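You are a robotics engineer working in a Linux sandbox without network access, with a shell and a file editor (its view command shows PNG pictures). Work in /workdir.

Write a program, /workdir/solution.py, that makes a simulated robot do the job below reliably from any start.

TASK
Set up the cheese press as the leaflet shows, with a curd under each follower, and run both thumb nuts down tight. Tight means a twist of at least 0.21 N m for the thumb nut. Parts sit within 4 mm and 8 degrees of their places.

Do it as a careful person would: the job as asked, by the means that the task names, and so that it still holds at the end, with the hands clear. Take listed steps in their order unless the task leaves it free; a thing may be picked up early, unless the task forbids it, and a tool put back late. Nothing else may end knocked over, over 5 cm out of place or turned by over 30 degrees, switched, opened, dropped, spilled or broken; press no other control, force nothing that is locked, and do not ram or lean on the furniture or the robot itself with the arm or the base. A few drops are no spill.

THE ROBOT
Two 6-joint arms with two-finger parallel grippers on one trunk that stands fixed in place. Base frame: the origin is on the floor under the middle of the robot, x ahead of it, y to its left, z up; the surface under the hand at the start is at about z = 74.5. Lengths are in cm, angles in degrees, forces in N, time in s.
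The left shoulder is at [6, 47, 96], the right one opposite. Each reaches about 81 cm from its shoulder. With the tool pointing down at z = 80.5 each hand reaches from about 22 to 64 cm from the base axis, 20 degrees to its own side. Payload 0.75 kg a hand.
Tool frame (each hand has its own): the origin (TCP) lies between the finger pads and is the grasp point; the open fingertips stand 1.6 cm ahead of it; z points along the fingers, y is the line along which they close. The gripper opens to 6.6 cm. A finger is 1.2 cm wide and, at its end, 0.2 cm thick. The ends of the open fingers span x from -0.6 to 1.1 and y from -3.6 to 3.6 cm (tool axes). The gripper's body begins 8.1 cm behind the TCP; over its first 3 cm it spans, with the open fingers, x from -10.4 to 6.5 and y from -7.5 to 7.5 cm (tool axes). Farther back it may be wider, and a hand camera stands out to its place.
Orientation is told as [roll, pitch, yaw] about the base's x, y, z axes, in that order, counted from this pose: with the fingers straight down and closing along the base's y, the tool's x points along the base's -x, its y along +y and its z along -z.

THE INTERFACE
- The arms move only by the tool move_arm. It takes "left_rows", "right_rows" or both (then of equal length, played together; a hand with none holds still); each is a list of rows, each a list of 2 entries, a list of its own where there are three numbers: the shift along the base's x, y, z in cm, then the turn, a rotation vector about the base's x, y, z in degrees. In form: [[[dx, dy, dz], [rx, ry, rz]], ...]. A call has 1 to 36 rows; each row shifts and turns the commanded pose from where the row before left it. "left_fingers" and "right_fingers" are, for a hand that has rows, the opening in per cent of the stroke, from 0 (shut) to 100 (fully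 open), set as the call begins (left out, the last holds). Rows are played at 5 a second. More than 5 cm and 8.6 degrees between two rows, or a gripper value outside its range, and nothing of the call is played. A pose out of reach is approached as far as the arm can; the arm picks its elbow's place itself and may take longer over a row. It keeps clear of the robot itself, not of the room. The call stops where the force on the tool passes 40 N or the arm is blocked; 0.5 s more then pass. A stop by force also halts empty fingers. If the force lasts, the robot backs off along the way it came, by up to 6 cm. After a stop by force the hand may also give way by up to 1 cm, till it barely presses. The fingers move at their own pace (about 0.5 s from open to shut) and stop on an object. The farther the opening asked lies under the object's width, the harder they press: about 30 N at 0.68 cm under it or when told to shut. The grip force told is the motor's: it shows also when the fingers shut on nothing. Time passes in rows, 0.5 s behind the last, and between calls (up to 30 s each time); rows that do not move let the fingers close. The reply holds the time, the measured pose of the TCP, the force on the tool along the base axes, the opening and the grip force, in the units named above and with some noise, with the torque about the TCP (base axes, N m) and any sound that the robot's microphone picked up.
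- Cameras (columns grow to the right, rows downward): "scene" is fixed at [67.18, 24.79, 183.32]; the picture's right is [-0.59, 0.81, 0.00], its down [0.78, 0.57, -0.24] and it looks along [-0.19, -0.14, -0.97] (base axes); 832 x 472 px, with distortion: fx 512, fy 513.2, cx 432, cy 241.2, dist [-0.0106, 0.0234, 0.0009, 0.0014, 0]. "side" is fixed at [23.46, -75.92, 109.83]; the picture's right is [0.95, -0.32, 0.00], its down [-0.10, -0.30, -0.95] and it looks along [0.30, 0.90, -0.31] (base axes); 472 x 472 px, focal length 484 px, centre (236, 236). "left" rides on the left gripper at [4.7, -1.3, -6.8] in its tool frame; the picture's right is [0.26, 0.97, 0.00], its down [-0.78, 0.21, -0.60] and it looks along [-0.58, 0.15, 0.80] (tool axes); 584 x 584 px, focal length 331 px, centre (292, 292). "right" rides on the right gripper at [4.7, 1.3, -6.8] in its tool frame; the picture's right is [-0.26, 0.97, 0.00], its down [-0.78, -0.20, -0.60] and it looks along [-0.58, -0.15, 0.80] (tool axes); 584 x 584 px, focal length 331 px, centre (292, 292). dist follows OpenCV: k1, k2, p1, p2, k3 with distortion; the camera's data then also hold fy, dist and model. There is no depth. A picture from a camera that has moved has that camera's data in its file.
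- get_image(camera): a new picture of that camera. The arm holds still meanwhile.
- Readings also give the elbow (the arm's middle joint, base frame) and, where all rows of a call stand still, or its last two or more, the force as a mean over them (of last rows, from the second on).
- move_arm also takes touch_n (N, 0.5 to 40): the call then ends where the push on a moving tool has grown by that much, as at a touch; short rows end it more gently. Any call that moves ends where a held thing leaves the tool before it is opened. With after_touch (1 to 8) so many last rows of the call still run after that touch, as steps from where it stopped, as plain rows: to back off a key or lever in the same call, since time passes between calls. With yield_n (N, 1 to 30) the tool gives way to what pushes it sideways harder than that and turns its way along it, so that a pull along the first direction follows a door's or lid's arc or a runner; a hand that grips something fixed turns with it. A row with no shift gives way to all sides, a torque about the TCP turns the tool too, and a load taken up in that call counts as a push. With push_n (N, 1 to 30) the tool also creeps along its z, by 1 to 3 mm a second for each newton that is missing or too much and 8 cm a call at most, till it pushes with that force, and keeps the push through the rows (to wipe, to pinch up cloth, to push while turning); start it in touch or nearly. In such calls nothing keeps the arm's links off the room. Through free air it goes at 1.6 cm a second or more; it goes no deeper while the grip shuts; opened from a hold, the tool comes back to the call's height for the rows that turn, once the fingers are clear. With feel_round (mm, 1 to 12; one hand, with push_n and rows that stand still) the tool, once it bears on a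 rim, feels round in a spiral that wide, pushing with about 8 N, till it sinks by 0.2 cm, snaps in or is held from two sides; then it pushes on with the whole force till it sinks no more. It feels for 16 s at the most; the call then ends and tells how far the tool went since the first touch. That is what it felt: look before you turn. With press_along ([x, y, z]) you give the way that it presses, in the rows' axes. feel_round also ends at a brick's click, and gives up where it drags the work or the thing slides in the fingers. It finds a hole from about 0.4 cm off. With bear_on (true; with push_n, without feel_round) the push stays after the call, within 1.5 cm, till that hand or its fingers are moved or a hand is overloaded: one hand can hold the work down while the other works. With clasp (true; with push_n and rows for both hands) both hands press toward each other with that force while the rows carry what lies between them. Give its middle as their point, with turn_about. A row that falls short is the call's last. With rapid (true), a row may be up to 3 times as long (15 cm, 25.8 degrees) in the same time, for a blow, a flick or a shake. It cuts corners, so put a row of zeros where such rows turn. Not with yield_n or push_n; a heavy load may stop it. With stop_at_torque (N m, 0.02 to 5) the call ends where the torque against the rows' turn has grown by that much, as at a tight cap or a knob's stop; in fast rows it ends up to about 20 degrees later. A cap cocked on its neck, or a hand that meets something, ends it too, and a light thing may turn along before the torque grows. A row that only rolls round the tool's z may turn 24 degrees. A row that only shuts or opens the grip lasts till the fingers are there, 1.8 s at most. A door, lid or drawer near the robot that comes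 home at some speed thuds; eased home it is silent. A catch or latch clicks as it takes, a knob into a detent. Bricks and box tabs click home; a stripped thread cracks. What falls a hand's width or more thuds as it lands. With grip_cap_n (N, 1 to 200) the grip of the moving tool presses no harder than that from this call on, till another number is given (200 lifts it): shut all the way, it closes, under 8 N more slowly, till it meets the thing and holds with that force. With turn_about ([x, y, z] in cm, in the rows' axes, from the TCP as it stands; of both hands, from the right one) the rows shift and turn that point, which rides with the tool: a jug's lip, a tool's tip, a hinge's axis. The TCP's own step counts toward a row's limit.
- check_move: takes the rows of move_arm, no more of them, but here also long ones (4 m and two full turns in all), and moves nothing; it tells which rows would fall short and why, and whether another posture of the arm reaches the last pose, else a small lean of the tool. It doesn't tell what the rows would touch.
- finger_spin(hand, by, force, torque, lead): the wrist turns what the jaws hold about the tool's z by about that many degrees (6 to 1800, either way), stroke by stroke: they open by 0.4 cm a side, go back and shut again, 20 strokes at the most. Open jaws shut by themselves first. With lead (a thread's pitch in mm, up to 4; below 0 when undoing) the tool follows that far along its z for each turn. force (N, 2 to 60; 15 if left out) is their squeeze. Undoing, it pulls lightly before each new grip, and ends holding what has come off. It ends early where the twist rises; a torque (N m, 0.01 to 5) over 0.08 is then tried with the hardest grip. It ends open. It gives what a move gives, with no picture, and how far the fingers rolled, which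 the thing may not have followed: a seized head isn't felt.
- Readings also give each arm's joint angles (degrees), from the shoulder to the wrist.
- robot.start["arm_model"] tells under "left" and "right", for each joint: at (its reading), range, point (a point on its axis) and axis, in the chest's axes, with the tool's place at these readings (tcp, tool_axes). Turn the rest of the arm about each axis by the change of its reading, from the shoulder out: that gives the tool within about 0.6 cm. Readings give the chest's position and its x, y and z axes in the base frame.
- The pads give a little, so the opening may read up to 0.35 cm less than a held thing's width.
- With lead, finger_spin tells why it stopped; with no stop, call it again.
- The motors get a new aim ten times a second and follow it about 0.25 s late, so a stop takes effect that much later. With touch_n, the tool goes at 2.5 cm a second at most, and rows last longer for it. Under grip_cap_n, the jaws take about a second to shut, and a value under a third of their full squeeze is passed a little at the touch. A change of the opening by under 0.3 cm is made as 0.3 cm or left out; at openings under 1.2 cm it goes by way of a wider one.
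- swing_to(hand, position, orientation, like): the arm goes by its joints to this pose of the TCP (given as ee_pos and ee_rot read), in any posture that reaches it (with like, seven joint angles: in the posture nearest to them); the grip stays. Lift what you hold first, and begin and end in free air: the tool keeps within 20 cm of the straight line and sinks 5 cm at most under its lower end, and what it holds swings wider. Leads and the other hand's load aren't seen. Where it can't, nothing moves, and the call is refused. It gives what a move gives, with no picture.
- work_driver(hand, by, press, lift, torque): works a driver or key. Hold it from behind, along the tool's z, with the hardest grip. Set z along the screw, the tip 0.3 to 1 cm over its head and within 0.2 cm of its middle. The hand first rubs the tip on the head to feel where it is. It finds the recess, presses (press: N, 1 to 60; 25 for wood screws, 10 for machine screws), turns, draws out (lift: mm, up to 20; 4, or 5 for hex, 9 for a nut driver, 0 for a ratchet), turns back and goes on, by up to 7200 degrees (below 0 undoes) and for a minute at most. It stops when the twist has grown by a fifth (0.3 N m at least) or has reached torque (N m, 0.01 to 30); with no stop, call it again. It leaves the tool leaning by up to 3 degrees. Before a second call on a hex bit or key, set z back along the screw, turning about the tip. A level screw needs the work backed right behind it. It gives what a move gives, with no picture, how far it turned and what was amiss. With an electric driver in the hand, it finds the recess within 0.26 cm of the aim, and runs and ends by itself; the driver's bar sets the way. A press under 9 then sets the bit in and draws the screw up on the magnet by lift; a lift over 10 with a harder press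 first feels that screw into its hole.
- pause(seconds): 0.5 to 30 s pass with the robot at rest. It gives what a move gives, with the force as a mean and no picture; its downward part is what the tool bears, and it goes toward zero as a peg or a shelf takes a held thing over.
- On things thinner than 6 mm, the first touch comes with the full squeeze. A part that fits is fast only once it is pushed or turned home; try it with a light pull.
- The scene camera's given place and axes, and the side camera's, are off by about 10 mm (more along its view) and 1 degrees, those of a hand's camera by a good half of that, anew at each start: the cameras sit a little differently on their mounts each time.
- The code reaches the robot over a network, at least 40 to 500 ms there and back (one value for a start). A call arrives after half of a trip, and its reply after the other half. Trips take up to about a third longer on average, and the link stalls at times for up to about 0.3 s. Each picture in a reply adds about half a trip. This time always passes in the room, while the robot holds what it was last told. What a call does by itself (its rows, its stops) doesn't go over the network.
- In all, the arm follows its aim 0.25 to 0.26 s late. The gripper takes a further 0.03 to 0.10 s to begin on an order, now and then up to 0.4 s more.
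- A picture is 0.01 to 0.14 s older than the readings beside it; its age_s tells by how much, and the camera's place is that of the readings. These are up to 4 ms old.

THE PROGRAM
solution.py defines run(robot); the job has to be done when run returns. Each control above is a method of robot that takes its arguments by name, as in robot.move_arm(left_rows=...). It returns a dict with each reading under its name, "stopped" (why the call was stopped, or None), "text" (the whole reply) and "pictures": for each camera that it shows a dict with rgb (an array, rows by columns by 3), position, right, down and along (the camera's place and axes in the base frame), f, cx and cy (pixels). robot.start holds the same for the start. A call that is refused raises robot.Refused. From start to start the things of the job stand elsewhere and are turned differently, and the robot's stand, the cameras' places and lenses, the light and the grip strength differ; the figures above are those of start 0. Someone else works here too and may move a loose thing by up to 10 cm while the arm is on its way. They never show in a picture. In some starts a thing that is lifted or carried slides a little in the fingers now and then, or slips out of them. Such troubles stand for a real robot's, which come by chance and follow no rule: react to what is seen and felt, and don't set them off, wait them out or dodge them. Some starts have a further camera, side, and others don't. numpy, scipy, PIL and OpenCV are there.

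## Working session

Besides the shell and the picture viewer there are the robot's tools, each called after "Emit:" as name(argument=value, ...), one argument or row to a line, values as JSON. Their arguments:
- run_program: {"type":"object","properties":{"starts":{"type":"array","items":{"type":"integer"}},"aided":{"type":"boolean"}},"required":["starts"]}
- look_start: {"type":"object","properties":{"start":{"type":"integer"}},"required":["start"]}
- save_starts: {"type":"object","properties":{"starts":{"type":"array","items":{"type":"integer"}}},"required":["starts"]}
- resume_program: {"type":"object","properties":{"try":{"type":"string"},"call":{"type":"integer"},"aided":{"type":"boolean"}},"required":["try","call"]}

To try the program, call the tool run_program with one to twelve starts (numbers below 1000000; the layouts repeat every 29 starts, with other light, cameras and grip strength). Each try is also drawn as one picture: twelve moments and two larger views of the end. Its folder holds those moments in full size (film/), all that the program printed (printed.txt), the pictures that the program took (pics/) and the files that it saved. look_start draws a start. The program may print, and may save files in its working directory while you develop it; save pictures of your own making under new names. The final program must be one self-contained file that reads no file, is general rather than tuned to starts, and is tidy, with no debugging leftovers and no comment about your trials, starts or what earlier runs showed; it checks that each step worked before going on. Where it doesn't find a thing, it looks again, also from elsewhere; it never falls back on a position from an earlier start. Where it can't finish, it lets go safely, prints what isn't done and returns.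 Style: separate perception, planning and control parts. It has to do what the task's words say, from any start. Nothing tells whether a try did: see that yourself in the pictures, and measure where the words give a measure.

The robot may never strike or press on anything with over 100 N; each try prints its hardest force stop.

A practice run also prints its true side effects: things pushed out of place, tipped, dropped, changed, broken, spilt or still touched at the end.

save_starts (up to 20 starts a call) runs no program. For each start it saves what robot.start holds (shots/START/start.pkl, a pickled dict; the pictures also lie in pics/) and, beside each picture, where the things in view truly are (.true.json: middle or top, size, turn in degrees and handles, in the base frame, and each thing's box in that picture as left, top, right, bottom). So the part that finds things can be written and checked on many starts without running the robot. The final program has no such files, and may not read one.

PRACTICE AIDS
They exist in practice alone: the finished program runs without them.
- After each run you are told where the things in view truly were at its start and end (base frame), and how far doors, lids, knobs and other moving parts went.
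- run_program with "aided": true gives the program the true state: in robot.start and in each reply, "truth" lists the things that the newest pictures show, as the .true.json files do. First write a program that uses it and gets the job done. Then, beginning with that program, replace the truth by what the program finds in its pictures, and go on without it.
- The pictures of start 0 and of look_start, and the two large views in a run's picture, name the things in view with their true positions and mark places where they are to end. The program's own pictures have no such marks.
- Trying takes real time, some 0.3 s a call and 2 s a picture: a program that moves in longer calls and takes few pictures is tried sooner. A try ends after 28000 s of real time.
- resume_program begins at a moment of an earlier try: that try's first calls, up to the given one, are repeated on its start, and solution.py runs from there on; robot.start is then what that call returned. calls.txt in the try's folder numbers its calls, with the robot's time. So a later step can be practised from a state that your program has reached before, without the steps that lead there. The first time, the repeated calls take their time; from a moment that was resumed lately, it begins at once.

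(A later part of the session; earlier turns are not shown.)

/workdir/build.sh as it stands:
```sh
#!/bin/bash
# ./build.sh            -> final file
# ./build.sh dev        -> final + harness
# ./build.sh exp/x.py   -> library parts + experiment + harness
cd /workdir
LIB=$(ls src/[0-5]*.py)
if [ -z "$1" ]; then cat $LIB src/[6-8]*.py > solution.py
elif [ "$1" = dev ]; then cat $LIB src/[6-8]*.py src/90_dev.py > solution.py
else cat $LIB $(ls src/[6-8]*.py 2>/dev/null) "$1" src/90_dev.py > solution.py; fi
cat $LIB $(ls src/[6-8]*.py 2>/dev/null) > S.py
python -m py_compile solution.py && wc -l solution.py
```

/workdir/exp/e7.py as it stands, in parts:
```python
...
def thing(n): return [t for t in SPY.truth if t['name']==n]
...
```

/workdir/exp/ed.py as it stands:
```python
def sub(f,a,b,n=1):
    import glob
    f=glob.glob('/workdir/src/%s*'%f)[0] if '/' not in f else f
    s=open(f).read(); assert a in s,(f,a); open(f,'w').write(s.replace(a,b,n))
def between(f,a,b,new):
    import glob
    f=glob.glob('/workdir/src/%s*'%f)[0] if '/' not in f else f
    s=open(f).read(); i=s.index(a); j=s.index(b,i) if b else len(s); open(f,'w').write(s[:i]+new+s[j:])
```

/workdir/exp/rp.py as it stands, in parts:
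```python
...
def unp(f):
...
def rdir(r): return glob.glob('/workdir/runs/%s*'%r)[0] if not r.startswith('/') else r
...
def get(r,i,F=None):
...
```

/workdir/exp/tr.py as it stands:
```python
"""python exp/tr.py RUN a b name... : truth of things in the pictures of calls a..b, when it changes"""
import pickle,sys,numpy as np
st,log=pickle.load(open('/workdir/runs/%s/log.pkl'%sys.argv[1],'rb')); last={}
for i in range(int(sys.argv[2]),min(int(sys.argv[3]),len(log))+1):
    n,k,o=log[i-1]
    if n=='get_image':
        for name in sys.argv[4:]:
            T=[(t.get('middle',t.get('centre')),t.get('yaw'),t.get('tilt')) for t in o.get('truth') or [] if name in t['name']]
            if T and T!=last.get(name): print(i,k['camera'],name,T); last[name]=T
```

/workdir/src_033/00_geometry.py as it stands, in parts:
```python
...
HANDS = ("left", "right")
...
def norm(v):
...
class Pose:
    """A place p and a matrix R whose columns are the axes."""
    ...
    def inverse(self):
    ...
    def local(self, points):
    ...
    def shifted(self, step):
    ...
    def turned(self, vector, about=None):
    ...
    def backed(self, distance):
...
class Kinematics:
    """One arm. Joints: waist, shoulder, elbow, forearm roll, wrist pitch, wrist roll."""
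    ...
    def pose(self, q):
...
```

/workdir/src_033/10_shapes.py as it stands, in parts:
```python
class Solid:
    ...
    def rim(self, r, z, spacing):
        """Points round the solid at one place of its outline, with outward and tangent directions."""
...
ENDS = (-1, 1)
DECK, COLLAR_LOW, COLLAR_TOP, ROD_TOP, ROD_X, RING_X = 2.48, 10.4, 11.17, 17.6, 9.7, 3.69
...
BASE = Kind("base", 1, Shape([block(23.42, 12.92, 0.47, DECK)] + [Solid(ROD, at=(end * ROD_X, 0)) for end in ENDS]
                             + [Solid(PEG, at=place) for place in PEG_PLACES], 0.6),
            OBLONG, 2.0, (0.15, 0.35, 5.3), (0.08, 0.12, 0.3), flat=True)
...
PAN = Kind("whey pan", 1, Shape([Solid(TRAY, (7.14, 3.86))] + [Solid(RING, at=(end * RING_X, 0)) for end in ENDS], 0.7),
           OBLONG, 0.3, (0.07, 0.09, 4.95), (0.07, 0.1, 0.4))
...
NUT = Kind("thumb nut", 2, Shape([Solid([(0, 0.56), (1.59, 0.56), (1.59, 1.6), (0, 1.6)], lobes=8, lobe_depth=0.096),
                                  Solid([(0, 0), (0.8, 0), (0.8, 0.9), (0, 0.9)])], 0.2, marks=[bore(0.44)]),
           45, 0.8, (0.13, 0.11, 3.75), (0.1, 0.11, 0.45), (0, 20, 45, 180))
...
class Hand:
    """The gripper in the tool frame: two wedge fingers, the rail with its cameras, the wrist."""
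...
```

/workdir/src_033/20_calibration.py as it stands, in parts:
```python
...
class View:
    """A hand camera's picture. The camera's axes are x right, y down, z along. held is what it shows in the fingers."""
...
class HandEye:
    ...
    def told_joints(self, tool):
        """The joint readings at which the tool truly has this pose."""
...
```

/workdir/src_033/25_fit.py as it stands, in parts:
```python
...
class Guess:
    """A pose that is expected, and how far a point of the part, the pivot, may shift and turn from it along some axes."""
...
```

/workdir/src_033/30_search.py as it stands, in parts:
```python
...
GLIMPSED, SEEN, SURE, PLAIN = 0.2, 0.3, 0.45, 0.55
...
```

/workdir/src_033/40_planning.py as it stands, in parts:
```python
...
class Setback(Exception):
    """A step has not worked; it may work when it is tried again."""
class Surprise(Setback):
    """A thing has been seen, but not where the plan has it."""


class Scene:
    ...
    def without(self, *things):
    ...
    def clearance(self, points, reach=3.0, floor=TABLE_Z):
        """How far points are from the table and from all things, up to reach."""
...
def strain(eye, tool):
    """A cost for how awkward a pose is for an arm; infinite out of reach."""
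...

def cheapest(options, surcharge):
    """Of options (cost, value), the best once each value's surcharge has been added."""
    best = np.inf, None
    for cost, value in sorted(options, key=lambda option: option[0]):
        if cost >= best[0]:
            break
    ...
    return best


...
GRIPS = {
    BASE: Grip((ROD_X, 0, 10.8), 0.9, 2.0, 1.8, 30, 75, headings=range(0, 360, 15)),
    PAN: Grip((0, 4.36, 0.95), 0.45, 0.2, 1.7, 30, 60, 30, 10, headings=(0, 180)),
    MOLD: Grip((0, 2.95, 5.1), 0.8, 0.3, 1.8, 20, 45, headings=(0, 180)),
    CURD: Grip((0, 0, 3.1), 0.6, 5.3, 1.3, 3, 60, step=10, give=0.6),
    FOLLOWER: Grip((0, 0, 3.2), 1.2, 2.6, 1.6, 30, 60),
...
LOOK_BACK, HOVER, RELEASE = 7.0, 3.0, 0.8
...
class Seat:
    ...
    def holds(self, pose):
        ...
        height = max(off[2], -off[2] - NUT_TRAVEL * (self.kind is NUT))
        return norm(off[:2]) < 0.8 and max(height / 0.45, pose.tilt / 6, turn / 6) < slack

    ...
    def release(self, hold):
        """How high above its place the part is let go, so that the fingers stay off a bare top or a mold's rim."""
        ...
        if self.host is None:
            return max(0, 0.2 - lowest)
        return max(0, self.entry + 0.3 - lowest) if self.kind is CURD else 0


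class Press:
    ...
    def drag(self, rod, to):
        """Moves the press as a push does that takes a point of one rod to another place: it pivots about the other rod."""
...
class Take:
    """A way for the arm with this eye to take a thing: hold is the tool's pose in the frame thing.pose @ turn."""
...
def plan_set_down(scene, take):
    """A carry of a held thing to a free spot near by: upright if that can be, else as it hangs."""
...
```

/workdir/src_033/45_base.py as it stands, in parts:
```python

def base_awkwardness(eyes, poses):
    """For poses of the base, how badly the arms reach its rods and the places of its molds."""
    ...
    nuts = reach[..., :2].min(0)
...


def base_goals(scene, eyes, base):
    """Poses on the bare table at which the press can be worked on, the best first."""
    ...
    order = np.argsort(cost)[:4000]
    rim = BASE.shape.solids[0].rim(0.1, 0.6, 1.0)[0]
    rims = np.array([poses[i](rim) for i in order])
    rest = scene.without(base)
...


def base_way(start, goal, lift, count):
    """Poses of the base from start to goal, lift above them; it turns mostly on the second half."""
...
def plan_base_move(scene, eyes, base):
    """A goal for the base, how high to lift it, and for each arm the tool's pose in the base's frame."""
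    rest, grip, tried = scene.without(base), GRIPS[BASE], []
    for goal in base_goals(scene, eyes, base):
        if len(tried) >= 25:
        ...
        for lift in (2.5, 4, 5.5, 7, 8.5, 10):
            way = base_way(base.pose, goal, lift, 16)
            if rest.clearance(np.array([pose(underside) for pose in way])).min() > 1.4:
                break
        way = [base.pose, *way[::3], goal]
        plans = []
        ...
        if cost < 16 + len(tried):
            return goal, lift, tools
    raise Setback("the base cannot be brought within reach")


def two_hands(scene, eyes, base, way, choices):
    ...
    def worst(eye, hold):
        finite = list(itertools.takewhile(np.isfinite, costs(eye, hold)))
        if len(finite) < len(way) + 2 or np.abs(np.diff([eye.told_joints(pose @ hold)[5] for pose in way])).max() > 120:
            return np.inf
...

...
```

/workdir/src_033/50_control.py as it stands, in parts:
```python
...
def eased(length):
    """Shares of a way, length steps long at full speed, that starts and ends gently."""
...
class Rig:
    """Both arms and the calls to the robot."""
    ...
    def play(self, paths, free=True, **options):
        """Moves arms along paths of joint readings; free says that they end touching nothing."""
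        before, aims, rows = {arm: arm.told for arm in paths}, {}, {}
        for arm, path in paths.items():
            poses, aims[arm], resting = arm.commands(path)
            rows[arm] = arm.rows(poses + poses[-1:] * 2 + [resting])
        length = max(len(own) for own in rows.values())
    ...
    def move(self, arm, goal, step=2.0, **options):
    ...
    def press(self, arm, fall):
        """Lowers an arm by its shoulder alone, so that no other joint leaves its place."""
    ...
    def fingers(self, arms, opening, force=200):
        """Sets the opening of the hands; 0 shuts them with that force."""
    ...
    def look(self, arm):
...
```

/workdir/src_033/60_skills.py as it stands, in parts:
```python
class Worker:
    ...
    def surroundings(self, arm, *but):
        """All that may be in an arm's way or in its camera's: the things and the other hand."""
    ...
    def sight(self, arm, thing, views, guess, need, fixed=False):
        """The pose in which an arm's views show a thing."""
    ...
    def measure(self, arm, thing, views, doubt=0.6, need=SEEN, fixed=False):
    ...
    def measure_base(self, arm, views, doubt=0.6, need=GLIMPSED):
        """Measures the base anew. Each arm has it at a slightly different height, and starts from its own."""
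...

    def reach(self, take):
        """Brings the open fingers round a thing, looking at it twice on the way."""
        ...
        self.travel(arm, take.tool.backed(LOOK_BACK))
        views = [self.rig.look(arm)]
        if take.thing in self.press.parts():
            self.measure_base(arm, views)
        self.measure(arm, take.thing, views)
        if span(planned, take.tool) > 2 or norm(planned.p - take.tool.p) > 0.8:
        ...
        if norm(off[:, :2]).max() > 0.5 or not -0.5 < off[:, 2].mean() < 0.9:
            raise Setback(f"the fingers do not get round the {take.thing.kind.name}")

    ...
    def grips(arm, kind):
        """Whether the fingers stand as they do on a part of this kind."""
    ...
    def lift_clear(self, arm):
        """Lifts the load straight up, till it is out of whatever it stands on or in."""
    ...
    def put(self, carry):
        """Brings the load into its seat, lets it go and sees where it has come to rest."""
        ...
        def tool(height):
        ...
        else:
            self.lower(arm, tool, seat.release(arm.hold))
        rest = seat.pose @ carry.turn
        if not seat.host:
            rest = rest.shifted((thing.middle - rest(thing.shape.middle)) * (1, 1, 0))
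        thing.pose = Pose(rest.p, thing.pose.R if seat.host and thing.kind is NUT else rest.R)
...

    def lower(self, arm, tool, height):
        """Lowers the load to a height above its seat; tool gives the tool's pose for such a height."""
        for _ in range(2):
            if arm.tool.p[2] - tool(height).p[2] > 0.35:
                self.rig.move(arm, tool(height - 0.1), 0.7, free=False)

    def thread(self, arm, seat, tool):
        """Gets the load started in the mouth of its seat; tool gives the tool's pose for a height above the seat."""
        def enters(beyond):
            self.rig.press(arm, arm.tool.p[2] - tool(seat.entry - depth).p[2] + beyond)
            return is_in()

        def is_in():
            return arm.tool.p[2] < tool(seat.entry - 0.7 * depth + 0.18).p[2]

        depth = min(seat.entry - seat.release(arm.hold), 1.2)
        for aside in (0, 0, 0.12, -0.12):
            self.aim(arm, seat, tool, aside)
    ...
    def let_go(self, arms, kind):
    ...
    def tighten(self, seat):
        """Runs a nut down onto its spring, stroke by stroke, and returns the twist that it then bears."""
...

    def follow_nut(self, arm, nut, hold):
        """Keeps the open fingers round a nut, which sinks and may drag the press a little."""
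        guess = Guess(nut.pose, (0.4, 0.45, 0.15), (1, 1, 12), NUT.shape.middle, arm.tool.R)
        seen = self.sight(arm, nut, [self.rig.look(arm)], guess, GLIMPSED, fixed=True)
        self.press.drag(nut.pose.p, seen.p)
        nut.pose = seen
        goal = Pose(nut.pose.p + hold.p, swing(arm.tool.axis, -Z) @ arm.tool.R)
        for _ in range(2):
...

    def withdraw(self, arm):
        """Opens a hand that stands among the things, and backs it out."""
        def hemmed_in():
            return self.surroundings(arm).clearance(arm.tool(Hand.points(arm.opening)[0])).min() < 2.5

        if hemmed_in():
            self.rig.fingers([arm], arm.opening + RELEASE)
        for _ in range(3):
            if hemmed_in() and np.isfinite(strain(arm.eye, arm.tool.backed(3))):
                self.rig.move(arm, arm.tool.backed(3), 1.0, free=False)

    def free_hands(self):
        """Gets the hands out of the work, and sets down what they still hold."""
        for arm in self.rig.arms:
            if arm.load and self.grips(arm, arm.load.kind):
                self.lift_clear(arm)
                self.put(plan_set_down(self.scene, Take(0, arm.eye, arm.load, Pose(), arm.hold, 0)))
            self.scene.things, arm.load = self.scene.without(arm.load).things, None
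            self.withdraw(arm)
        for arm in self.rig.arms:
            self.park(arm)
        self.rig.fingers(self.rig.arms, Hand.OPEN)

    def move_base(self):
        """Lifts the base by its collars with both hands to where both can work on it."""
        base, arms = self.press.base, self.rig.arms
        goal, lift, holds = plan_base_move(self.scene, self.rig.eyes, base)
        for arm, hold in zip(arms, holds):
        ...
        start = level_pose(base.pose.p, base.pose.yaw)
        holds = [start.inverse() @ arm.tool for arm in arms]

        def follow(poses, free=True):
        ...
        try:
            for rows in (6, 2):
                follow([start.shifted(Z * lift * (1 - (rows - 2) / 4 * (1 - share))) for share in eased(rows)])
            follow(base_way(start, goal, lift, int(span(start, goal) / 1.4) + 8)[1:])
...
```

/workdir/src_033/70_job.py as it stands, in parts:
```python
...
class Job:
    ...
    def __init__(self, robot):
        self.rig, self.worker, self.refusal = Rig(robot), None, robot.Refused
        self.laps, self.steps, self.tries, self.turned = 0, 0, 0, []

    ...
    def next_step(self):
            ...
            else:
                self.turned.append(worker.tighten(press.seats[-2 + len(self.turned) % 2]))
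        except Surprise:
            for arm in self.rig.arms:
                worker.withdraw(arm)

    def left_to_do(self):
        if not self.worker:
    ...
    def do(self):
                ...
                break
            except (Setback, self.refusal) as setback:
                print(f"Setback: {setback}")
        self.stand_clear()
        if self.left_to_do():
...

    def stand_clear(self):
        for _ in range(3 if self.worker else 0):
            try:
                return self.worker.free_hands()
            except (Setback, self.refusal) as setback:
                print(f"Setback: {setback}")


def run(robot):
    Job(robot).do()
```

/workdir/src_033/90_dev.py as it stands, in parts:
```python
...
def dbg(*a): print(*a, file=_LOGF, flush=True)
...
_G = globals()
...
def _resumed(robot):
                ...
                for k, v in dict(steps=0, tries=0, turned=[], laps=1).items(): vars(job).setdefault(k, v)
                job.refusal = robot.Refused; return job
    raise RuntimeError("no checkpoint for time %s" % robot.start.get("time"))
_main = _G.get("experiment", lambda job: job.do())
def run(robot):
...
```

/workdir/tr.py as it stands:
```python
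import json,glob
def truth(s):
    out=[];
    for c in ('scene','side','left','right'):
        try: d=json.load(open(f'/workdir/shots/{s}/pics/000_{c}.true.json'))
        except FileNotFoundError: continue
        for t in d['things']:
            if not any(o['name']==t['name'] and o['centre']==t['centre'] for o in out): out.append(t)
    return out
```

```bash
cd /workdir; export OMP_NUM_THREADS=1; sed -n 118,137p src/00_geometry.py; cat > exp/f2.py <<'E'
from rp import *
rows=[]
for d in sorted(glob.glob('runs/033_*')+glob.glob('runs/032_*')):
    P=unp(d+'/plays.pkl'); K={h:Kinematics((6,47 if h=='left' else -47,96)) for h in HANDS}
    for hand,free,load,before,path,aim,told,n in P:
        if free:
            rows.append((path[-1][2],norm(K[hand].pose(told).p-K[hand].pose(path[-1]).p),*(told-path[-1]),load))
R=np.array(rows)
for lo,hi in ((0,25),(25,30),(30,35),(35,40),(40,45),(45,50),(50,60),(60,80),(80,100),(100,120),(120,150)):
    m=(R[:,0]>=lo)&(R[:,0]<hi)
    if m.any(): print(lo,hi,m.sum(),'miss med %.2f p90 %.2f'%(np.median(R[m,1]),np.percentile(R[m,1],90)),'joint rms',np.sqrt((R[m,2:8]**2).mean(0)).round(2))
for r,ns in (('033_start5',range(318,332)),('033_start16',range(290,301)),('033_start17',range(59,64)),('033_start27',range(57,66))):
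    print(r)
    for hand,free,load,before,path,aim,told,n in unp(rdir(r)+'/plays.pkl'):
        if n in ns and hand=='right': print(n,'goal',path[-1].round(1),'lead',(aim-path[-1]).round(2),'err',(told-path[-1]).round(2))
E
python exp/f2.py; python - <<'E'
import pickle
st,log=pickle.load(open('/workdir/runs/033_start27/log.pkl','rb'))
print([(j['range']) for j in st['arm_model']['right']['joints']] if 'joints' in st['arm_model']['right'] else st['arm_model']['right'])
for i in range(58,74): print(i+1,log[i][0],log[i][2].get('right_joint angles'),log[i][2].get('right_ee_pos'),log[i][2].get('left_ee_pos'))
E
```

```text
class Kinematics:
    """One arm. Joints: waist, shoulder, elbow, forearm roll, wrist pitch, wrist roll."""

    UPPER_ARM, UPPER_BEND, FOREARM, HAND = 30.585, 11.227, 30.0, 20.0
    LOW = vec(-170, -60, 23, -160, 15, -168)
    HIGH = vec(170, 68, 150, 160, 120, 168)
    TRUNK = (84, 93, 100), (26.2, 22.9, 18.5)

    def __init__(self, shoulder):
        self.shoulder = np.array(shoulder, float)

    def links(self, q):
        """The elbow, the wrist's centre and the tool's pose."""
        waist = rotation(Z * q[0])
        elbow = self.shoulder + self.UPPER_ARM * (waist @ rotation(Y * (q[1] + self.UPPER_BEND)))[:, 2]
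        forearm = waist @ rotation(Y * (q[1] + q[2]))
        wrist = elbow + self.FOREARM * forearm[:, 2]
        R = forearm @ rotation(Z * q[3]) @ rotation(Y * q[4]) @ rotation(Z * q[5])
0 25 2 miss med 0.33 p90 0.53 joint rms [0.08 0.76 1.08 0.2  0.78 0.3 ]
25 30 32 miss med 0.27 p90 0.67 joint rms [0.07 0.53 0.89 0.11 0.53 0.2 ]
30 35 36 miss med 0.29 p90 1.09 joint rms [0.06 0.36 0.73 0.13 0.43 0.14]
35 40 47 miss med 0.25 p90 1.02 joint rms [0.08 0.44 0.6  0.18 0.42 0.19]
40 45 83 miss med 0.27 p90 0.68 joint rms [0.08 0.5  0.55 0.19 0.36 0.24]
45 50 163 miss med 0.21 p90 0.53 joint rms [0.09 0.31 0.46 0.21 0.35 0.24]
50 60 490 miss med 0.17 p90 0.40 joint rms [0.09 0.26 0.38 0.21 0.3  0.21]
60 80 1043 miss med 0.15 p90 0.33 joint rms [0.09 0.24 0.32 0.18 0.26 0.19]
80 100 755 miss med 0.15 p90 0.31 joint rms [0.11 0.22 0.28 0.19 0.24 0.23]
100 120 472 miss med 0.15 p90 0.32 joint rms [0.16 0.28 0.31 0.19 0.27 0.25]
120 150 15 miss med 0.16 p90 0.36 joint rms [0.09 0.27 0.25 0.19 0.19 0.26]
033_start5
319 goal [ 16.1  57.5  37.7  10.5  76.9 -72.9] lead [-0.13 -0.28 -1.1  -0.03 -0.65 -0.1 ] err [-0.06  0.27  0.01 -0.04 -0.92 -0.01]
321 goal [ 16.5  61.8  36.7  10.9  73.5 -73.1] lead [ 0.19 -0.43 -1.11  0.59 -0.19 -0.09] err [-0.15  0.73 -0.48  0.47 -0.18 -0.06]
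324 goal [ 16.8  63.8  35.4  10.7  72.9 -73. ] lead [ 0.27 -0.8  -0.86 -0.15 -0.1  -0.12] err [-0.04 -0.04 -0.78 -0.05  0.07 -0.14]
325 goal [ 16.7  63.7  35.4  10.8  73.  -73.2] lead [ 0.16 -1.81  0.76  0.37  0.17 -0.03] err [ 0.01  0.07  1.17  0.18 -0.12 -0.07]
326 goal [ 16.8  63.8  35.4  10.8  72.9 -73.2] lead [ 0.14 -1.88 -0.82 -0.19  0.29 -0.03] err [ 0.02 -0.05  1.21 -0.07 -0.72 -0.3 ]
327 goal [ 16.8  63.7  35.4  10.7  72.9 -73.1] lead [ 0.12 -1.83 -2.03  0.06  0.69 -0.05] err [-0.02 -0.07 -0.37  0.04 -0.1  -0.18]
328 goal [ 17.   66.1  33.9  10.8  72.1 -72.9] lead [ 0.28 -0.78 -1.85  0.02 -0.11  0.04] err [-0.06 -1.08 -1.4  -0.02 -0.06 -0.04]
329 goal [ 16.9  65.9  34.   10.9  72.  -73. ] lead [ 0.16 -0.78  0.29  0.3   0.26  0.04] err [-0.05 -1.31 -0.86  0.15  0.13 -0.1 ]
330 goal [ 16.9  66.   33.9  11.1  72.1 -73.1] lead [ 0.16 -0.78  0.29  0.02  0.21  0.04] err [-0.05 -1.34 -0.86  0.15  0.24  0.03]
331 goal [ 16.8  66.2  33.5  11.2  72.4 -73. ] lead [ 0.16 -0.78  0.29  0.02  0.21  0.04] err [-0.11 -1.73  0.07  0.22 -0.78 -0.02]
033_start16
290 goal [ 16.9  58.6  35.1   6.1  80.6 -63. ] lead [-0.08 -0.83 -2.06  0.31 -0.04 -0.  ] err [ 0.04 -0.48 -1.5   0.01  0.04  0.24]
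292 goal [ 17.5  62.1  35.7   6.2  76.7 -63. ] lead [ 0.08 -0.59 -1.31  0.31 -0.5  -0.12] err [-0.07 -0.42  0.77 -0.05 -1.46 -0.23]
295 goal [ 17.7  63.5  35.5   6.2  75.4 -63. ] lead [ 0.12 -0.38 -2.02  0.36  0.38  0.22] err [ 0.12 -0.57 -0.69 -0.13  0.13  0.02]
296 goal [ 17.8  63.6  35.3   5.9  75.5 -62.9] lead [-0.05 -0.1  -0.7   0.04  0.24  0.11] err [ 0.    0.14  0.08 -0.2  -0.25  0.03]
297 goal [ 17.9  65.3  35.1   6.3  74.  -62.9] lead [ 0.06 -0.17 -1.7   0.48  0.19  0.08] err [-0.13  0.43 -1.85  0.22  0.78 -0.03]
298 goal [ 17.8  65.7  34.2   6.6  74.8 -63. ] lead [-0.01 -1.66 -0.74  0.48  0.24  0.11] err [ 0.01  0.2  -1.18  0.    0.54  0.08]
299 goal [ 17.8  65.9  33.8   6.6  75.1 -62.9] lead [-0.02 -1.85 -0.74  0.35  0.19  0.07] err [-0.01 -0.25 -1.57 -0.01  0.84 -0.08]
300 goal [ 17.8  65.6  34.3   6.6  74.8 -63. ] lead [-0.01 -1.61 -0.74  0.35  0.19  0.13] err [ 0.    0.05 -1.32  0.06  0.5  -0.  ]
033_start17
59 goal [ 34.4  64.5  41.   50.   26.  -57.7] lead [ 0.26 -0.21 -1.61 -0.85  0.09  1.02] err [ 0.03 -0.28  0.51  0.41 -0.47 -0.55]
61 goal [ 34.4  61.9  41.2  46.1  27.1 -53.7] lead [ 0.07 -3.21 -1.61 -0.85  0.09  1.02] err [ 0.2   2.06 -0.44 -0.59 -0.11  1.26]
033_start27
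57 goal [ 66.2  48.6  73.1 -84.4  31.4 -73.6] lead [-0.08 -0.45 -0.73 -0.04 -0.01  0.12] err [-0.02 -0.15  0.2  -0.28  0.13  0.6 ]
59 goal [ 66.2  45.7  73.3 -80.2  31.8 -78.3] lead [ 0.01 -3.07 -0.73 -0.04  0.09  0.12] err [-0.    0.86 -0.    0.29 -0.13  0.13]
60 goal [ 66.2  45.7  73.3 -80.2  31.8 -78.3] lead [ 0.01 -3.5  -0.47 -0.42  0.15  0.05] err [ 0.01  0.34  0.12 -0.59  0.02  0.61]
{'at': [36.71, 7.53, 0.0, 90.58, 0.09, 82.65, 36.6], 'range': [[-175.0, 175.0], [-104.0, 70.0], [0.0, 0.0], [2.0, 178.0], [-175.0, 175.0], [-105.0, 126.0], [-175.0, 175.0]], 'point': [[6.0, -47.0, -4.81], [6.0, -47.0, 0.0], [6.0, -47.0, 0.0], [13.88, -41.12, 28.96], [29.76, -29.29, 26.14], [37.69, -23.37, 24.73], [37.57, -23.44, 14.26]], 'axis': [[0.0, 0.0, 1.0], [-0.5978, 0.8017, 0.0], [0.0, 0.0, 0.0], [-0.5978, 0.8017, 0.0], [0.7937, 0.5918, -0.141], [-0.5976, 0.8018, 0.0016], [-0.0115, -0.0066, -0.9999]], 'slides': [False, False, False, False, False, False, False], 'tcp': [37.47, -23.5, 4.76], 'tool_axes': [[-0.9999, -0.0008, 0.0107], [-0.0009, 1.0, -0.0066], [-0.0107, -0.0066, -0.9999]]}
59 move_arm [66.2, 46.6, 0.0, 73.2, -79.9, 31.7, -78.3] [42.02, 8.94, 87.27] [61.88, 9.44, 87.51]
60 move_arm [66.2, 46.1, 0.0, 73.4, -80.8, 31.9, -77.7] [42.1, 8.99, 87.93] [61.92, 9.43, 88.32]
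61 move_arm [62.4, 25.4, 0.0, 113.7, -174.9, 20.0, -0.7] [32.18, 1.77, 88.2] [49.02, 12.18, 88.15]
62 swing_to [62.3, 25.3, 0.0, 113.8, -175.4, 20.1, -0.4] [32.18, 1.73, 88.19] [48.97, 12.21, 88.15]
63 swing_to [62.3, 25.3, 0.0, 113.8, -174.8, 19.7, -1.3] [32.17, 1.65, 88.07] [48.93, 12.13, 88.18]
64 move_arm [62.4, 25.3, 0.0, 114.1, -174.9, 20.4, -0.7] [32.13, 1.63, 88.1] [49.1, 11.78, 87.91]
65 swing_to [62.4, 25.3, 0.0, 114.1, -175.0, 20.5, -0.6] [32.1, 1.63, 88.1] [49.03, 11.86, 87.93]
66 swing_to [62.4, 25.3, 0.0, 114.1, -174.6, 20.1, -1.5] [32.09, 1.54, 87.96] [49.03, 11.76, 87.98]
67 move_arm [62.4, 25.3, 0.0, 114.1, -174.4, 19.9, -1.4] [32.07, 1.54, 87.94] [48.94, 11.68, 87.93]
68 move_arm [62.5, 25.3, 0.0, 114.1, -174.4, 19.9, -1.2] [32.07, 1.55, 87.96] [47.4, 11.67, 90.96]
69 move_arm [62.5, 25.3, 0.0, 114.1, -174.4, 19.9, -1.1] [32.08, 1.55, 87.98] [45.91, 11.6, 93.96]
70 move_arm [62.5, 25.3, 0.0, 114.0, -174.3, 19.9, -1.1] [32.08, 1.56, 87.99] [44.5, 11.37, 97.21]
71 move_arm [62.4, 25.3, 0.0, 114.0, -175.2, 20.0, -0.9] [32.03, 1.63, 88.07] [44.49, 11.39, 97.22]
72 move_arm [62.4, 25.2, 0.0, 114.0, -175.2, 20.1, -0.9] [32.06, 1.67, 88.17] [33.03, 46.92, 101.13]
73 move_arm [62.4, 25.2, 0.0, 114.0, -175.7, 20.1, -0.3] [32.02, 1.7, 88.2] [33.04, 46.92, 101.15]
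74 move_arm [62.4, 25.1, 0.0, 114.0, -174.5, 20.5, -1.2] [32.18, 1.68, 88.35] [33.04, 46.92, 101.16]
```

```bash
cd /workdir; export OMP_NUM_THREADS=1; python exp/tr.py 033_start9 60 141 "cheese press base" | cut -c1-200; grep "fit#.* base" runs/033_start9/dev.txt | sed -E 's/ +/ /g' | cut -c1-130 | sed -n 8,16p; echo; for f in runs/03[123]_start*/dev.txt; do grep -A12 "PUT whey pan" $f | grep -m1 "fit#.*base" | sed -E 's/ +/ /g' | cut -c1-100; done; python exp/rq.py 033_start9:31f 033_start9:30f 033_start17:94f
```

```text
67 left cheese press base [([30.3, -0.3, 83.3], 83.0, 0)]
87 left cheese press base [([30.3, -0.2, 83.3], 83.0, 0)]
140 right cheese press base [([29.2, 0.3, 83.3], 90.0, 0)]
 fit#7 base n1 sup 0.58 k0/1 moved [0.02 0. 0.01] turned [-0. 0. -0.] tilt 0.2 at [53.91 8.77 83.11]
 fit#8 base n1 sup 0.56 k0/2 moved [ 0.16 -0.24 0.02] turned [0. 0.1 0.7] tilt 0.1 at [30.29 -0.51 83.2 ]
 fit#9 base n1 sup 0.66 k1/2 moved [0.04 0.18 0.11] turned [-0.1 -0.2 0.3] tilt 0.1 at [30.33 -0.34 83.22]
 fit#31 base n1 sup 0.20 k-1/14 moved [0. 0. 0.] turned [0. 0. 0.] tilt 0.1 at [30.36 -0.41 83.22] FAILED
 fit#51 base n1 sup 0.64 k0/2 moved [-0.02 -0.08 -0.01] turned [-0. 0. 0.] tilt 0.1 at [29.27 0.02 83.21]
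 fit#53 base n2 sup 0.73 k1/2 moved [-0.03 0.06 0.08] turned [-0. -0. -0.] tilt 0.0 at [29.24 0.07 83.29]
 fit#54 base n1 sup 0.63 k0/2 moved [ 0.05 0.02 -0.09] turned [-0. 0. -0.1] tilt 0.1 at [29.3 0.1 83.2]
 fit#61 base n1 sup 0.66 k0/2 moved [ 0.08 -0. -0.14] turned [ 0. 0. -0.] tilt 0.1 at [29.37 0.1 83.06]
 fit#63 base n2 sup 0.70 k0/2 moved [ 0. -0. -0.01] turned [0. 0. 0.1] tilt 0.1 at [29.38 0.1 83.05]

 fit#15 base n1 sup 0.77 k0/2 moved [-0.06 -0.08 -0.01] turned [-0. 0. -0.3] tilt 0.3 at [28.26 0.02
 fit#15 base n1 sup 0.74 k1/2 moved [ 0.18 0.65 -0.17] turned [-0.3 0.1 -0.3] tilt 0.0 at [29.22 0.6
 fit#15 base n1 sup 0.59 k0/2 moved [ 0.05 -0. -0. ] turned [-0. -0. -0.4] tilt 0.0 at [29.51 -4.75 
 fit#15 base n1 sup 0.76 k0/2 moved [-0.06 -0. -0.01] turned [-0. 0. 0.1] tilt 0.0 at [28.28 7.02 83
 fit#37 base n1 sup 0.24 k6/14 moved [-0.13 -0.01 0.01] turned [ 0. 0. -0.2] tilt 0.0 at [34.48 1.92
 fit#15 base n1 sup 0.71 k1/2 moved [-0.01 -0.09 -0.02] turned [ 0. -0. -0.] tilt 0.0 at [35.75 0.97
 fit#20 base n1 sup 0.71 k0/2 moved [0.02 0. 0. ] turned [-0. -0. 0.1] tilt 0.3 at [30.06 -0.23 83.3
 fit#15 base n1 sup 0.75 k0/2 moved [ 0.05 0.06 -0.01] turned [-0. 0. -0.1] tilt 0.1 at [30.17 2.65 
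 fit#15 base n1 sup 0.59 k0/2 moved [0.02 0.02 0. ] turned [ 0. 0. -0.2] tilt 0.1 at [31.54 2.13 83.
 fit#15 base n1 sup 0.65 k1/2 moved [0.08 0.12 0.1 ] turned [0.1 0.1 0.1] tilt 0.1 at [29.12 1.04 83
 fit#15 base n1 sup 0.90 k0/2 moved [-0.06 0. -0. ] turned [-0. 0. 0.3] tilt 0.1 at [28.93 1.55 83.1
 fit#20 base n1 sup 0.71 k0/2 moved [ 0.01 -0.12 -0.02] turned [-0. 0. -0.2] tilt 0.1 at [30.28 -0.3
 fit#15 base n1 sup 0.45 k13/14 moved [ 0.12 0.38 -0.12] turned [ 0.1 0. -0. ] tilt 0.1 at [29.4 0.4
 fit#15 base n1 sup 0.75 k0/2 moved [-0.12 0. -0.01] turned [ 0. 0. -0.2] tilt 0.1 at [27.95 -0. 83.
 fit#15 base n1 sup 0.84 k0/2 moved [ 0.03 -0. 0. ] turned [ 0. -0. -0.1] tilt 0.1 at [29.4 -4.99 83
 fit#15 base n1 sup 0.41 k13/14 moved [-0.02 0.04 0.12] turned [-0.1 -0.2 -0.1] tilt 0.2 at [28.01 6
 fit#58 base n1 sup 0.24 k6/14 moved [-0.05 -0.04 0.01] turned [0. 0. 0.1] tilt 0.1 at [33.93 1.38 8
 fit#15 base n1 sup 0.36 k0/14 moved [0.08 0.03 0.01] turned [ 0. -0. 0.1] tilt 0.1 at [35.8 1.17 83
 fit#15 base n1 sup 0.75 k0/2 moved [ 0.03 0.19 -0.01] turned [ 0. -0. 0.3] tilt 0.1 at [30.37 0.02 
 fit#15 base n1 sup 0.77 k0/2 moved [ 0.06 0.04 -0.01] turned [-0. 0. -0.] tilt 0.0 at [30.09 1.97 8
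 fit#15 base n1 sup 0.60 k0/2 moved [0. 0.02 0. ] turned [ 0. 0. -0.1] tilt 0.0 at [31.85 2.01 83.29
 fit#15 base n1 sup 0.63 k0/2 moved [0.04 0.1 0.02] turned [0. 0. 0.1] tilt 0.4 at [28.94 0.93 83.3 
 fit#15 base n1 sup 0.84 k0/2 moved [-0.13 0.01 -0.01] turned [-0. 0. 0.2] tilt 0.1 at [29.11 1.56 8
 fit#31 base n1 sup 0.20 k-1/14 moved [0. 0. 0.] turned [0. 0. 0.] tilt 0.1 at [30.36 -0.41 83.22] F
```

View /workdir/v/a.png

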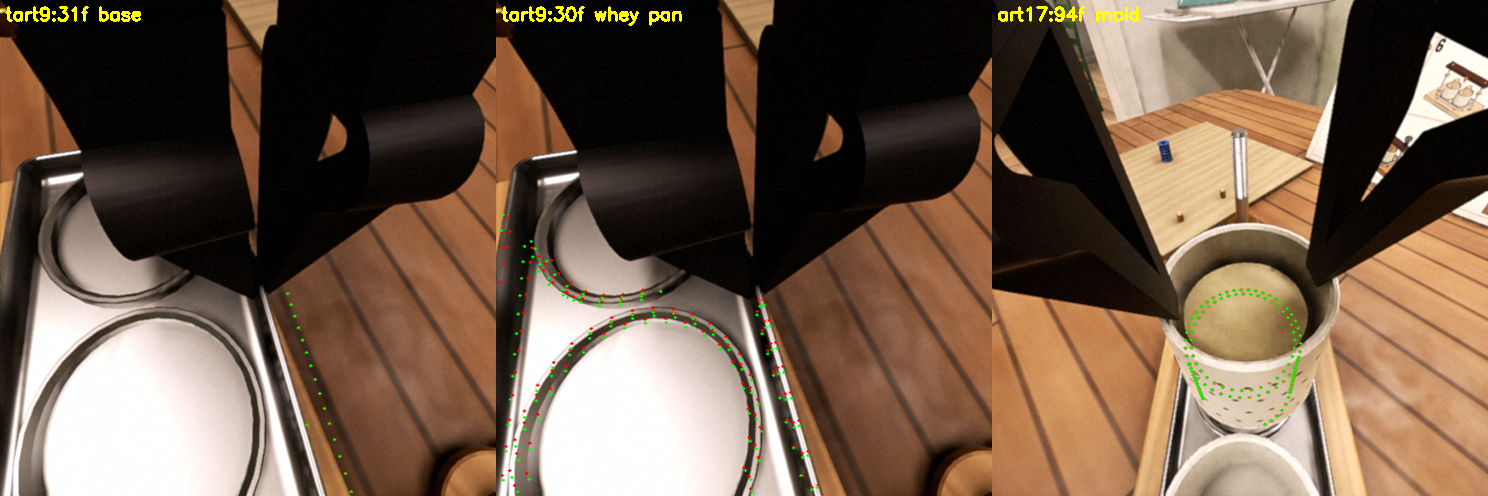

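```bash
cd /workdir; PYTHONPATH=exp python - <<'E'
from ed import *
# planning
sub('40','''    """A thing has been seen, but not where the plan has it."""''','''    """A take has not gone by its plan, but the thing is in view, so the plan can be made anew at once."""''')
sub('40','''        return norm(off[:2]) < 0.8 and max(height / 0.45, pose.tilt / 6, turn / 6) < slack''',
'''        return norm(off[:2]) < 0.8 and max(height / 0.45, pose.tilt / (3.5 if self.kind is PAN else 6), turn / 6) < slack''')
sub('40','max(0, self.entry + 0.3 - lowest)','max(0, self.entry + 0.65 - lowest)')
# base
sub('45','''def base_goals(scene, eyes, base):''','''def plan_pull(scene, eyes, base):
    """The pose to which the base is slid toward the robot, so that no arm has to lift it at full stretch."""
    rods, pose = base.pose(np.outer(ENDS, ROD_X * X)), base.pose
    farthest = np.min([norm((rods - eye.kinematics.shoulder)[:, :2]) for eye in eyes], axis=0).max()
    for _ in range(int(min(farthest - 65, 9))):
        if scene.without(base).clearance(pose.shifted(-X)(BASE_RIM), 2, -np.inf).min() > 1.2:
            pose = pose.shifted(-X)
    return pose


def base_goals(scene, eyes, base):''')
sub('45','''    rim = BASE.shape.solids[0].rim(0.1, 0.6, 1.0)[0]
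    rims = np.array([poses[i](rim) for i in order])''','''    rims = np.array([poses[i](BASE_RIM) for i in order])''')
sub('45','''def base_awkwardness(eyes, poses):''','''BASE_RIM = BASE.shape.solids[0].rim(0.1, 0.6, 1.0)[0]


def base_awkwardness(eyes, poses):''')
sub('45','''    """A goal for the base, how high to lift it, and for each arm the tool's pose in the base's frame."""
    rest, grip, tried = scene.without(base), GRIPS[BASE], []
''','''    """Where to lift the base, where to set it down, how high to carry it, and for each arm the tool's pose in its frame."""
    rest, grip, pulled, tried = scene.without(base), GRIPS[BASE], plan_pull(scene, eyes, base), []
''')
sub('45','way = base_way(base.pose, goal, lift, 16)','way = base_way(pulled, goal, lift, 17)')
sub('45','way = [base.pose, *way[::3], goal]','way = [base.pose, *way[::2], goal]')
sub('45','return goal, lift, tools','return pulled, goal, lift, tools')
sub('45','''np.abs(np.diff([eye.told_joints(pose @ hold)[5] for pose in way])).max() > 120:''','''flips([eye.told_joints(pose @ hold) for pose in way]):''')
sub('40','''def cheapest(options, surcharge):''','''def flips(path):
    """Whether a joint would have to swing round between two steps of a path of joint readings."""
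    return np.abs(np.diff(path, axis=0)).max() > 70


def cheapest(options, surcharge):''')
# control
sub('50','''        before, aims, rows = {arm: arm.told for arm in paths}, {}, {}
''','''        before, aims, rows = {arm: arm.told for arm in paths}, {}, {}
        if any(flips([arm.told, *path]) for arm, path in paths.items()):
            raise Setback("a wrist would have to swing round")
''')
# skills
sub('60','''raise Setback(f"the fingers do not get round the {take.thing.kind.name}")''','''raise Surprise(f"the fingers do not get round the {take.thing.kind.name}")''')
sub('60','''            self.lower(arm, tool, seat.release(arm.hold))
''','''            self.lower(arm, tool, seat.release(arm.hold))
        if seat.host and thing.kind is PAN:
            self.jiggle(arm, seat.pose)
''')
between('60','    def lower(self, arm, tool, height):','    def thread(self','''    def lower(self, arm, tool, height):
        """Brings the load down to a height above its seat; tool gives the tool's pose for such a height."""
        for _ in range(3):
            above = arm.tool.p[2] - tool(height).p[2]
            if above > 0.35:
                self.rig.move(arm, tool(height - 0.1), 0.7, free=False)
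            elif height > 0 and above < -0.25:
                self.rig.press(arm, above - 0.1)

    def jiggle(self, arm, place):
        """Works the load to and fro and toward the hand, so that no side of it stays up on the edge of its place."""
        along, across = place.R[:, 0], place.R[:, 1] * np.sign(place.local(arm.tool.p)[1])
        shifts = (0.2 * across, 0.2 * across + 0.35 * along, 0.2 * across - 0.35 * along, 0.45 * across, 0 * across)
        stations = [arm.eye.told_joints(arm.tool.shifted(shift - 0.15 * Z)) for shift in shifts]
        self.rig.play({arm: [q for q in stations for _ in range(3)]}, free=False)

''')
sub('60','''        views = [self.rig.look(arm)]
        self.measure_base(arm, views, 1.0)
        self.measure(arm, nut, views, fixed=True)
''','''        views = [self.rig.look(arm)]
        self.measure_nut(arm, nut, views)
        self.measure_base(arm, views)
''')
between('60','    def follow_nut(self, arm, nut, hold):','        goal = Pose(nut.pose.p + hold.p','''    def follow_nut(self, arm, nut, hold):
        """Keeps the open fingers round a nut that is being turned."""
        self.measure_nut(arm, nut, [self.rig.look(arm)])
''')
sub('60','''    def reach(self, take):''','''    def measure_nut(self, arm, nut, views):
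        """Measures a nut that has been turned: it sinks, may lag behind the fingers and may drag the press a little."""
        guess = Guess(nut.pose, (0.4, 0.45, 0.15), (1, 1, 12), NUT.shape.middle, arm.tool.R)
        seen = self.sight(arm, nut, views, guess, GLIMPSED, fixed=True)
        self.press.drag(nut.pose.p, seen.p)
        nut.pose = seen

    def reach(self, take):''')
between('60','    def withdraw(self, arm):','    def free_hands','''    def withdraw(self, arm):
        """Opens a hand that stands among the things, and backs it out or raises it."""
        def hemmed_in():
            return self.surroundings(arm).clearance(arm.tool(Hand.points(arm.opening)[0])).min() < 2.5

        if hemmed_in():
            self.rig.fingers([arm], arm.opening + RELEASE)
        for _ in range(4):
            goals = [goal for goal in (arm.tool.backed(3), arm.tool.shifted(3 * Z)) if np.isfinite(strain(arm.eye, goal))]
            if goals and hemmed_in():
                self.rig.move(arm, goals[0], 1.0, free=False)

    def let_down(self, arm):
        """Lowers a load where it is, onto whatever is under it, and lets it go."""
        points = np.vstack([arm.load.pose(arm.load.shape.skin), arm.tool(Hand.points(arm.opening)[0])])
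        around = self.surroundings(arm, arm.load)
        fall = next(fall for fall in itertools.count(0, 0.3) if around.clearance(points - fall * Z).min() < 0.3)
        try:
            self.rig.move(arm, arm.tool.shifted(-fall * Z), 1.0, free=False)
        finally:
            self.let_go([arm], arm.load.kind)

''')
between('60','    def free_hands(self):','            self.scene.things, arm.load =','''    def free_hands(self, anywhere=False):
        """Gets the hands out of the work, and sets down what they still hold: at a free spot, or anywhere."""
        for arm in self.rig.arms:
            if arm.load and anywhere:
                self.let_down(arm)
            elif arm.load and self.grips(arm, arm.load.kind):
                self.lift_clear(arm)
                self.put(plan_set_down(self.scene, Take(0, arm.eye, arm.load, Pose(), arm.hold, 0)))
''')
sub('60','goal, lift, holds = plan_base_move','pulled, goal, lift, holds = plan_base_move')
sub('60','''        base, arms = self.press.base, self.rig.arms
''','''        base, arms, planned = self.press.base, self.rig.arms, self.press.base.pose
''')
sub('60','''        holds = [start.inverse() @ arm.tool for arm in arms]
''','''        holds, pull = [start.inverse() @ arm.tool for arm in arms], pulled.p - planned.p
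''')
sub('60','''        try:
            for rows in (6, 2):''','''        try:
            if pull.any():
                follow([start.shifted(share * pull) for share in eased(norm(pull) / 0.6)], free=False)
                start = start.shifted(pull)
            for rows in (6, 2):''')
# job
sub('70','''        self.rig, self.worker, self.refusal = Rig(robot), None, robot.Refused
''','''        self.rig, self.worker = Rig(robot), None
        self.troubles = Setback, robot.Refused, ValueError, RuntimeError
''')
sub('70','''                self.turned.append(worker.tighten(press.seats[-2 + len(self.turned) % 2]))
        except Surprise:
''','''                self.turned.append(worker.tighten(press.seats[-2 + len(self.turned) % 2]))
                self.tries = 0
        except Surprise:
            if self.tries % 4 == 0:
                raise
''')
sub('70','''            except (Setback, self.refusal) as setback:
                print(f"Setback: {setback}")
        self.stand_clear()''','''            except self.troubles as setback:
                print(f"Setback: {setback}")
        self.stand_clear()''')
between('70','    def stand_clear(self):','def run(robot)','''    def stand_clear(self):
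        for anywhere in (False, False, True, True) if self.worker else ():
            try:
                return self.worker.free_hands(anywhere)
            except self.troubles as setback:
                print(f"Setback: {setback}")


''')
sub('90','job.refusal = robot.Refused; return job','job.troubles = Setback, robot.Refused, ValueError, RuntimeError; return job')
sub('90','''_main = _G.get(''','''import sys as _sys, builtins as _b
def print(*a):
    if _sys.exc_info()[0] and not issubclass(_sys.exc_info()[0], Setback): dbg("ERROR", _tb.format_exc()[-1500:])
    _b.print(*a)
View.held = []
_main = _G.get(''')
E
./build.sh dev; sed -n '/def move_base/,$p' src/60_skills.py
```

```text
2406 solution.py
    def move_base(self):
        """Lifts the base by its collars with both hands to where both can work on it."""
        base, arms, planned = self.press.base, self.rig.arms, self.press.base.pose
        pulled, goal, lift, holds = plan_base_move(self.scene, self.rig.eyes, base)
        for arm, hold in zip(arms, holds):
            self.reach(Take(0, arm.eye, base, Pose(), hold, 0))
        self.clench(arms, BASE)
        start = level_pose(base.pose.p, base.pose.yaw)
        holds, pull = [start.inverse() @ arm.tool for arm in arms], pulled.p - planned.p

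        def follow(poses, free=True):
            self.rig.play({arm: [arm.eye.told_joints(pose @ hold) for pose in poses] for arm, hold in zip(arms, holds)}, free)

        try:
            if pull.any():
                follow([start.shifted(share * pull) for share in eased(norm(pull) / 0.6)], free=False)
                start = start.shifted(pull)
            for rows in (6, 2):
                follow([start.shifted(Z * lift * (1 - (rows - 2) / 4 * (1 - share))) for share in eased(rows)])
            follow(base_way(start, goal, lift, int(span(start, goal) / 1.4) + 8)[1:])
        finally:
            now = (arms[0].tool @ holds[0].inverse()).toward(arms[1].tool @ holds[1].inverse(), 0.5)
            base.pose = level_pose([*now.p[:2], start.p[2]], now.yaw)
            follow([base.pose.shifted(Z * (lift - (lift + 0.5) * share)) for share in eased(2 * lift)
                    if lift - (lift + 0.5) * share < now.p[2] - start.p[2]] or [base.pose], free=False)
            self.let_go(arms, BASE)
        self.rig.play({arm: arm.line(arm.tool.backed(LOOK_BACK), 1.3) for arm in arms})
        self.rig.fingers(arms, Hand.OPEN)
        for arm in arms:
            self.measure_base(arm, [self.rig.look(arm)], 1.0, SEEN)
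```

```bash
cd /workdir; export OMP_NUM_THREADS=1; PYTHONPATH=exp python - <<'E'
from ed import *
sub('60','''        self.measure_nut(arm, nut, views)
        self.measure_base(arm, views)
''','''        self.measure_base(arm, views, 1.0)
        self.measure_nut(arm, nut, views)
''')
E
./build.sh dev; sed -n 1,45p exp/pl.py
```

```text
2406 solution.py
from ref import *
def make(s):
    if s in STARTS and s!=12: T=[Thing(SH[n],p) for n,p,_,_ in reference(s)]
    else: T=[Thing(SH[t['name']],tpose(t) if 'board' not in t['name'] else level_pose([*t['centre'][:2],74.5],t['yaw'])) for t in truth(s) if t['name'] in SH]
    for t in T:
        if t.kind in KINDS[3:]: t.pose=t.kind.squared(t.pose)
    if s==26: b=[t for t in T if t.kind is BAR][0]; b.pose=b.pose.turned(Y*27,b.middle)
    B=[t for t in T if t.kind is BOARD]
    if len(B)<2: T.append(Thing(BOARD,B[0].pose.shifted(58.3*Y)))
    T.append(Thing(LEAFLET,Pose([B[0].pose.p[0]+18.7,min(b.pose.p[1] for b in B)+29.5,78.3],rotation(Z*-90)@rotation(X*60))))
    T+=fittings([t for t in T if t.kind is BOARD],[t for t in T if t.kind is BAR][0])
    return Scene(ConvexHull([(22,-60),(22,62),(100,62),(100,-60)]),T)
eyes=[HandEye(Kinematics((6,y,96)),None) for y in (47,-47)]
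if __name__=='__main__':
  for s in map(int,sys.argv[1:]):
    sc=make(s); base=sc.of(BASE)[0]; t0=time.time()
    try: goal,lift,tools=plan_base_move(sc,eyes,base)
    except Setback as e: print(s,e); continue
    line='%d goal %s yaw %.0f lift %.1f |'%(s,goal.p[:2],wrap(goal.yaw,180),lift); base.pose=goal
    seats=leaflet_seats(base)
    for seat in seats[1:]:
        loose=[t for t in sc.of(seat.kind) if all(t is not o.part for o in seats)]; line+=' '+seat.kind.name[:3]
        for _ in range(3):
            try: c=plan_carry(sc,eyes,[find_takes(sc,eyes,t) for t in loose],seat)
            except Setback as e: line+=' FAIL'; seat.part=loose[0]; seat.part.pose=seat.pose; break
            k=c.take; c.thing=k.thing; line+=' %s%d/%d%s%s(%.0f)'%('LR'[eyes.index(k.eye)],round(180-k.hold.tilt),round(np.degrees(np.arcsin(k.hold.R[2,1]))),'@%.0f'%k.hold.p[0] if seat.kind is BAR else '','' if c.seat is seat else '>',c.cost); c.thing.pose=c.seat.pose
            if c.seat is seat: seat.part=c.thing; break
    print(line.replace('/0',''),'t%.0f'%(time.time()-t0),flush=True)
```

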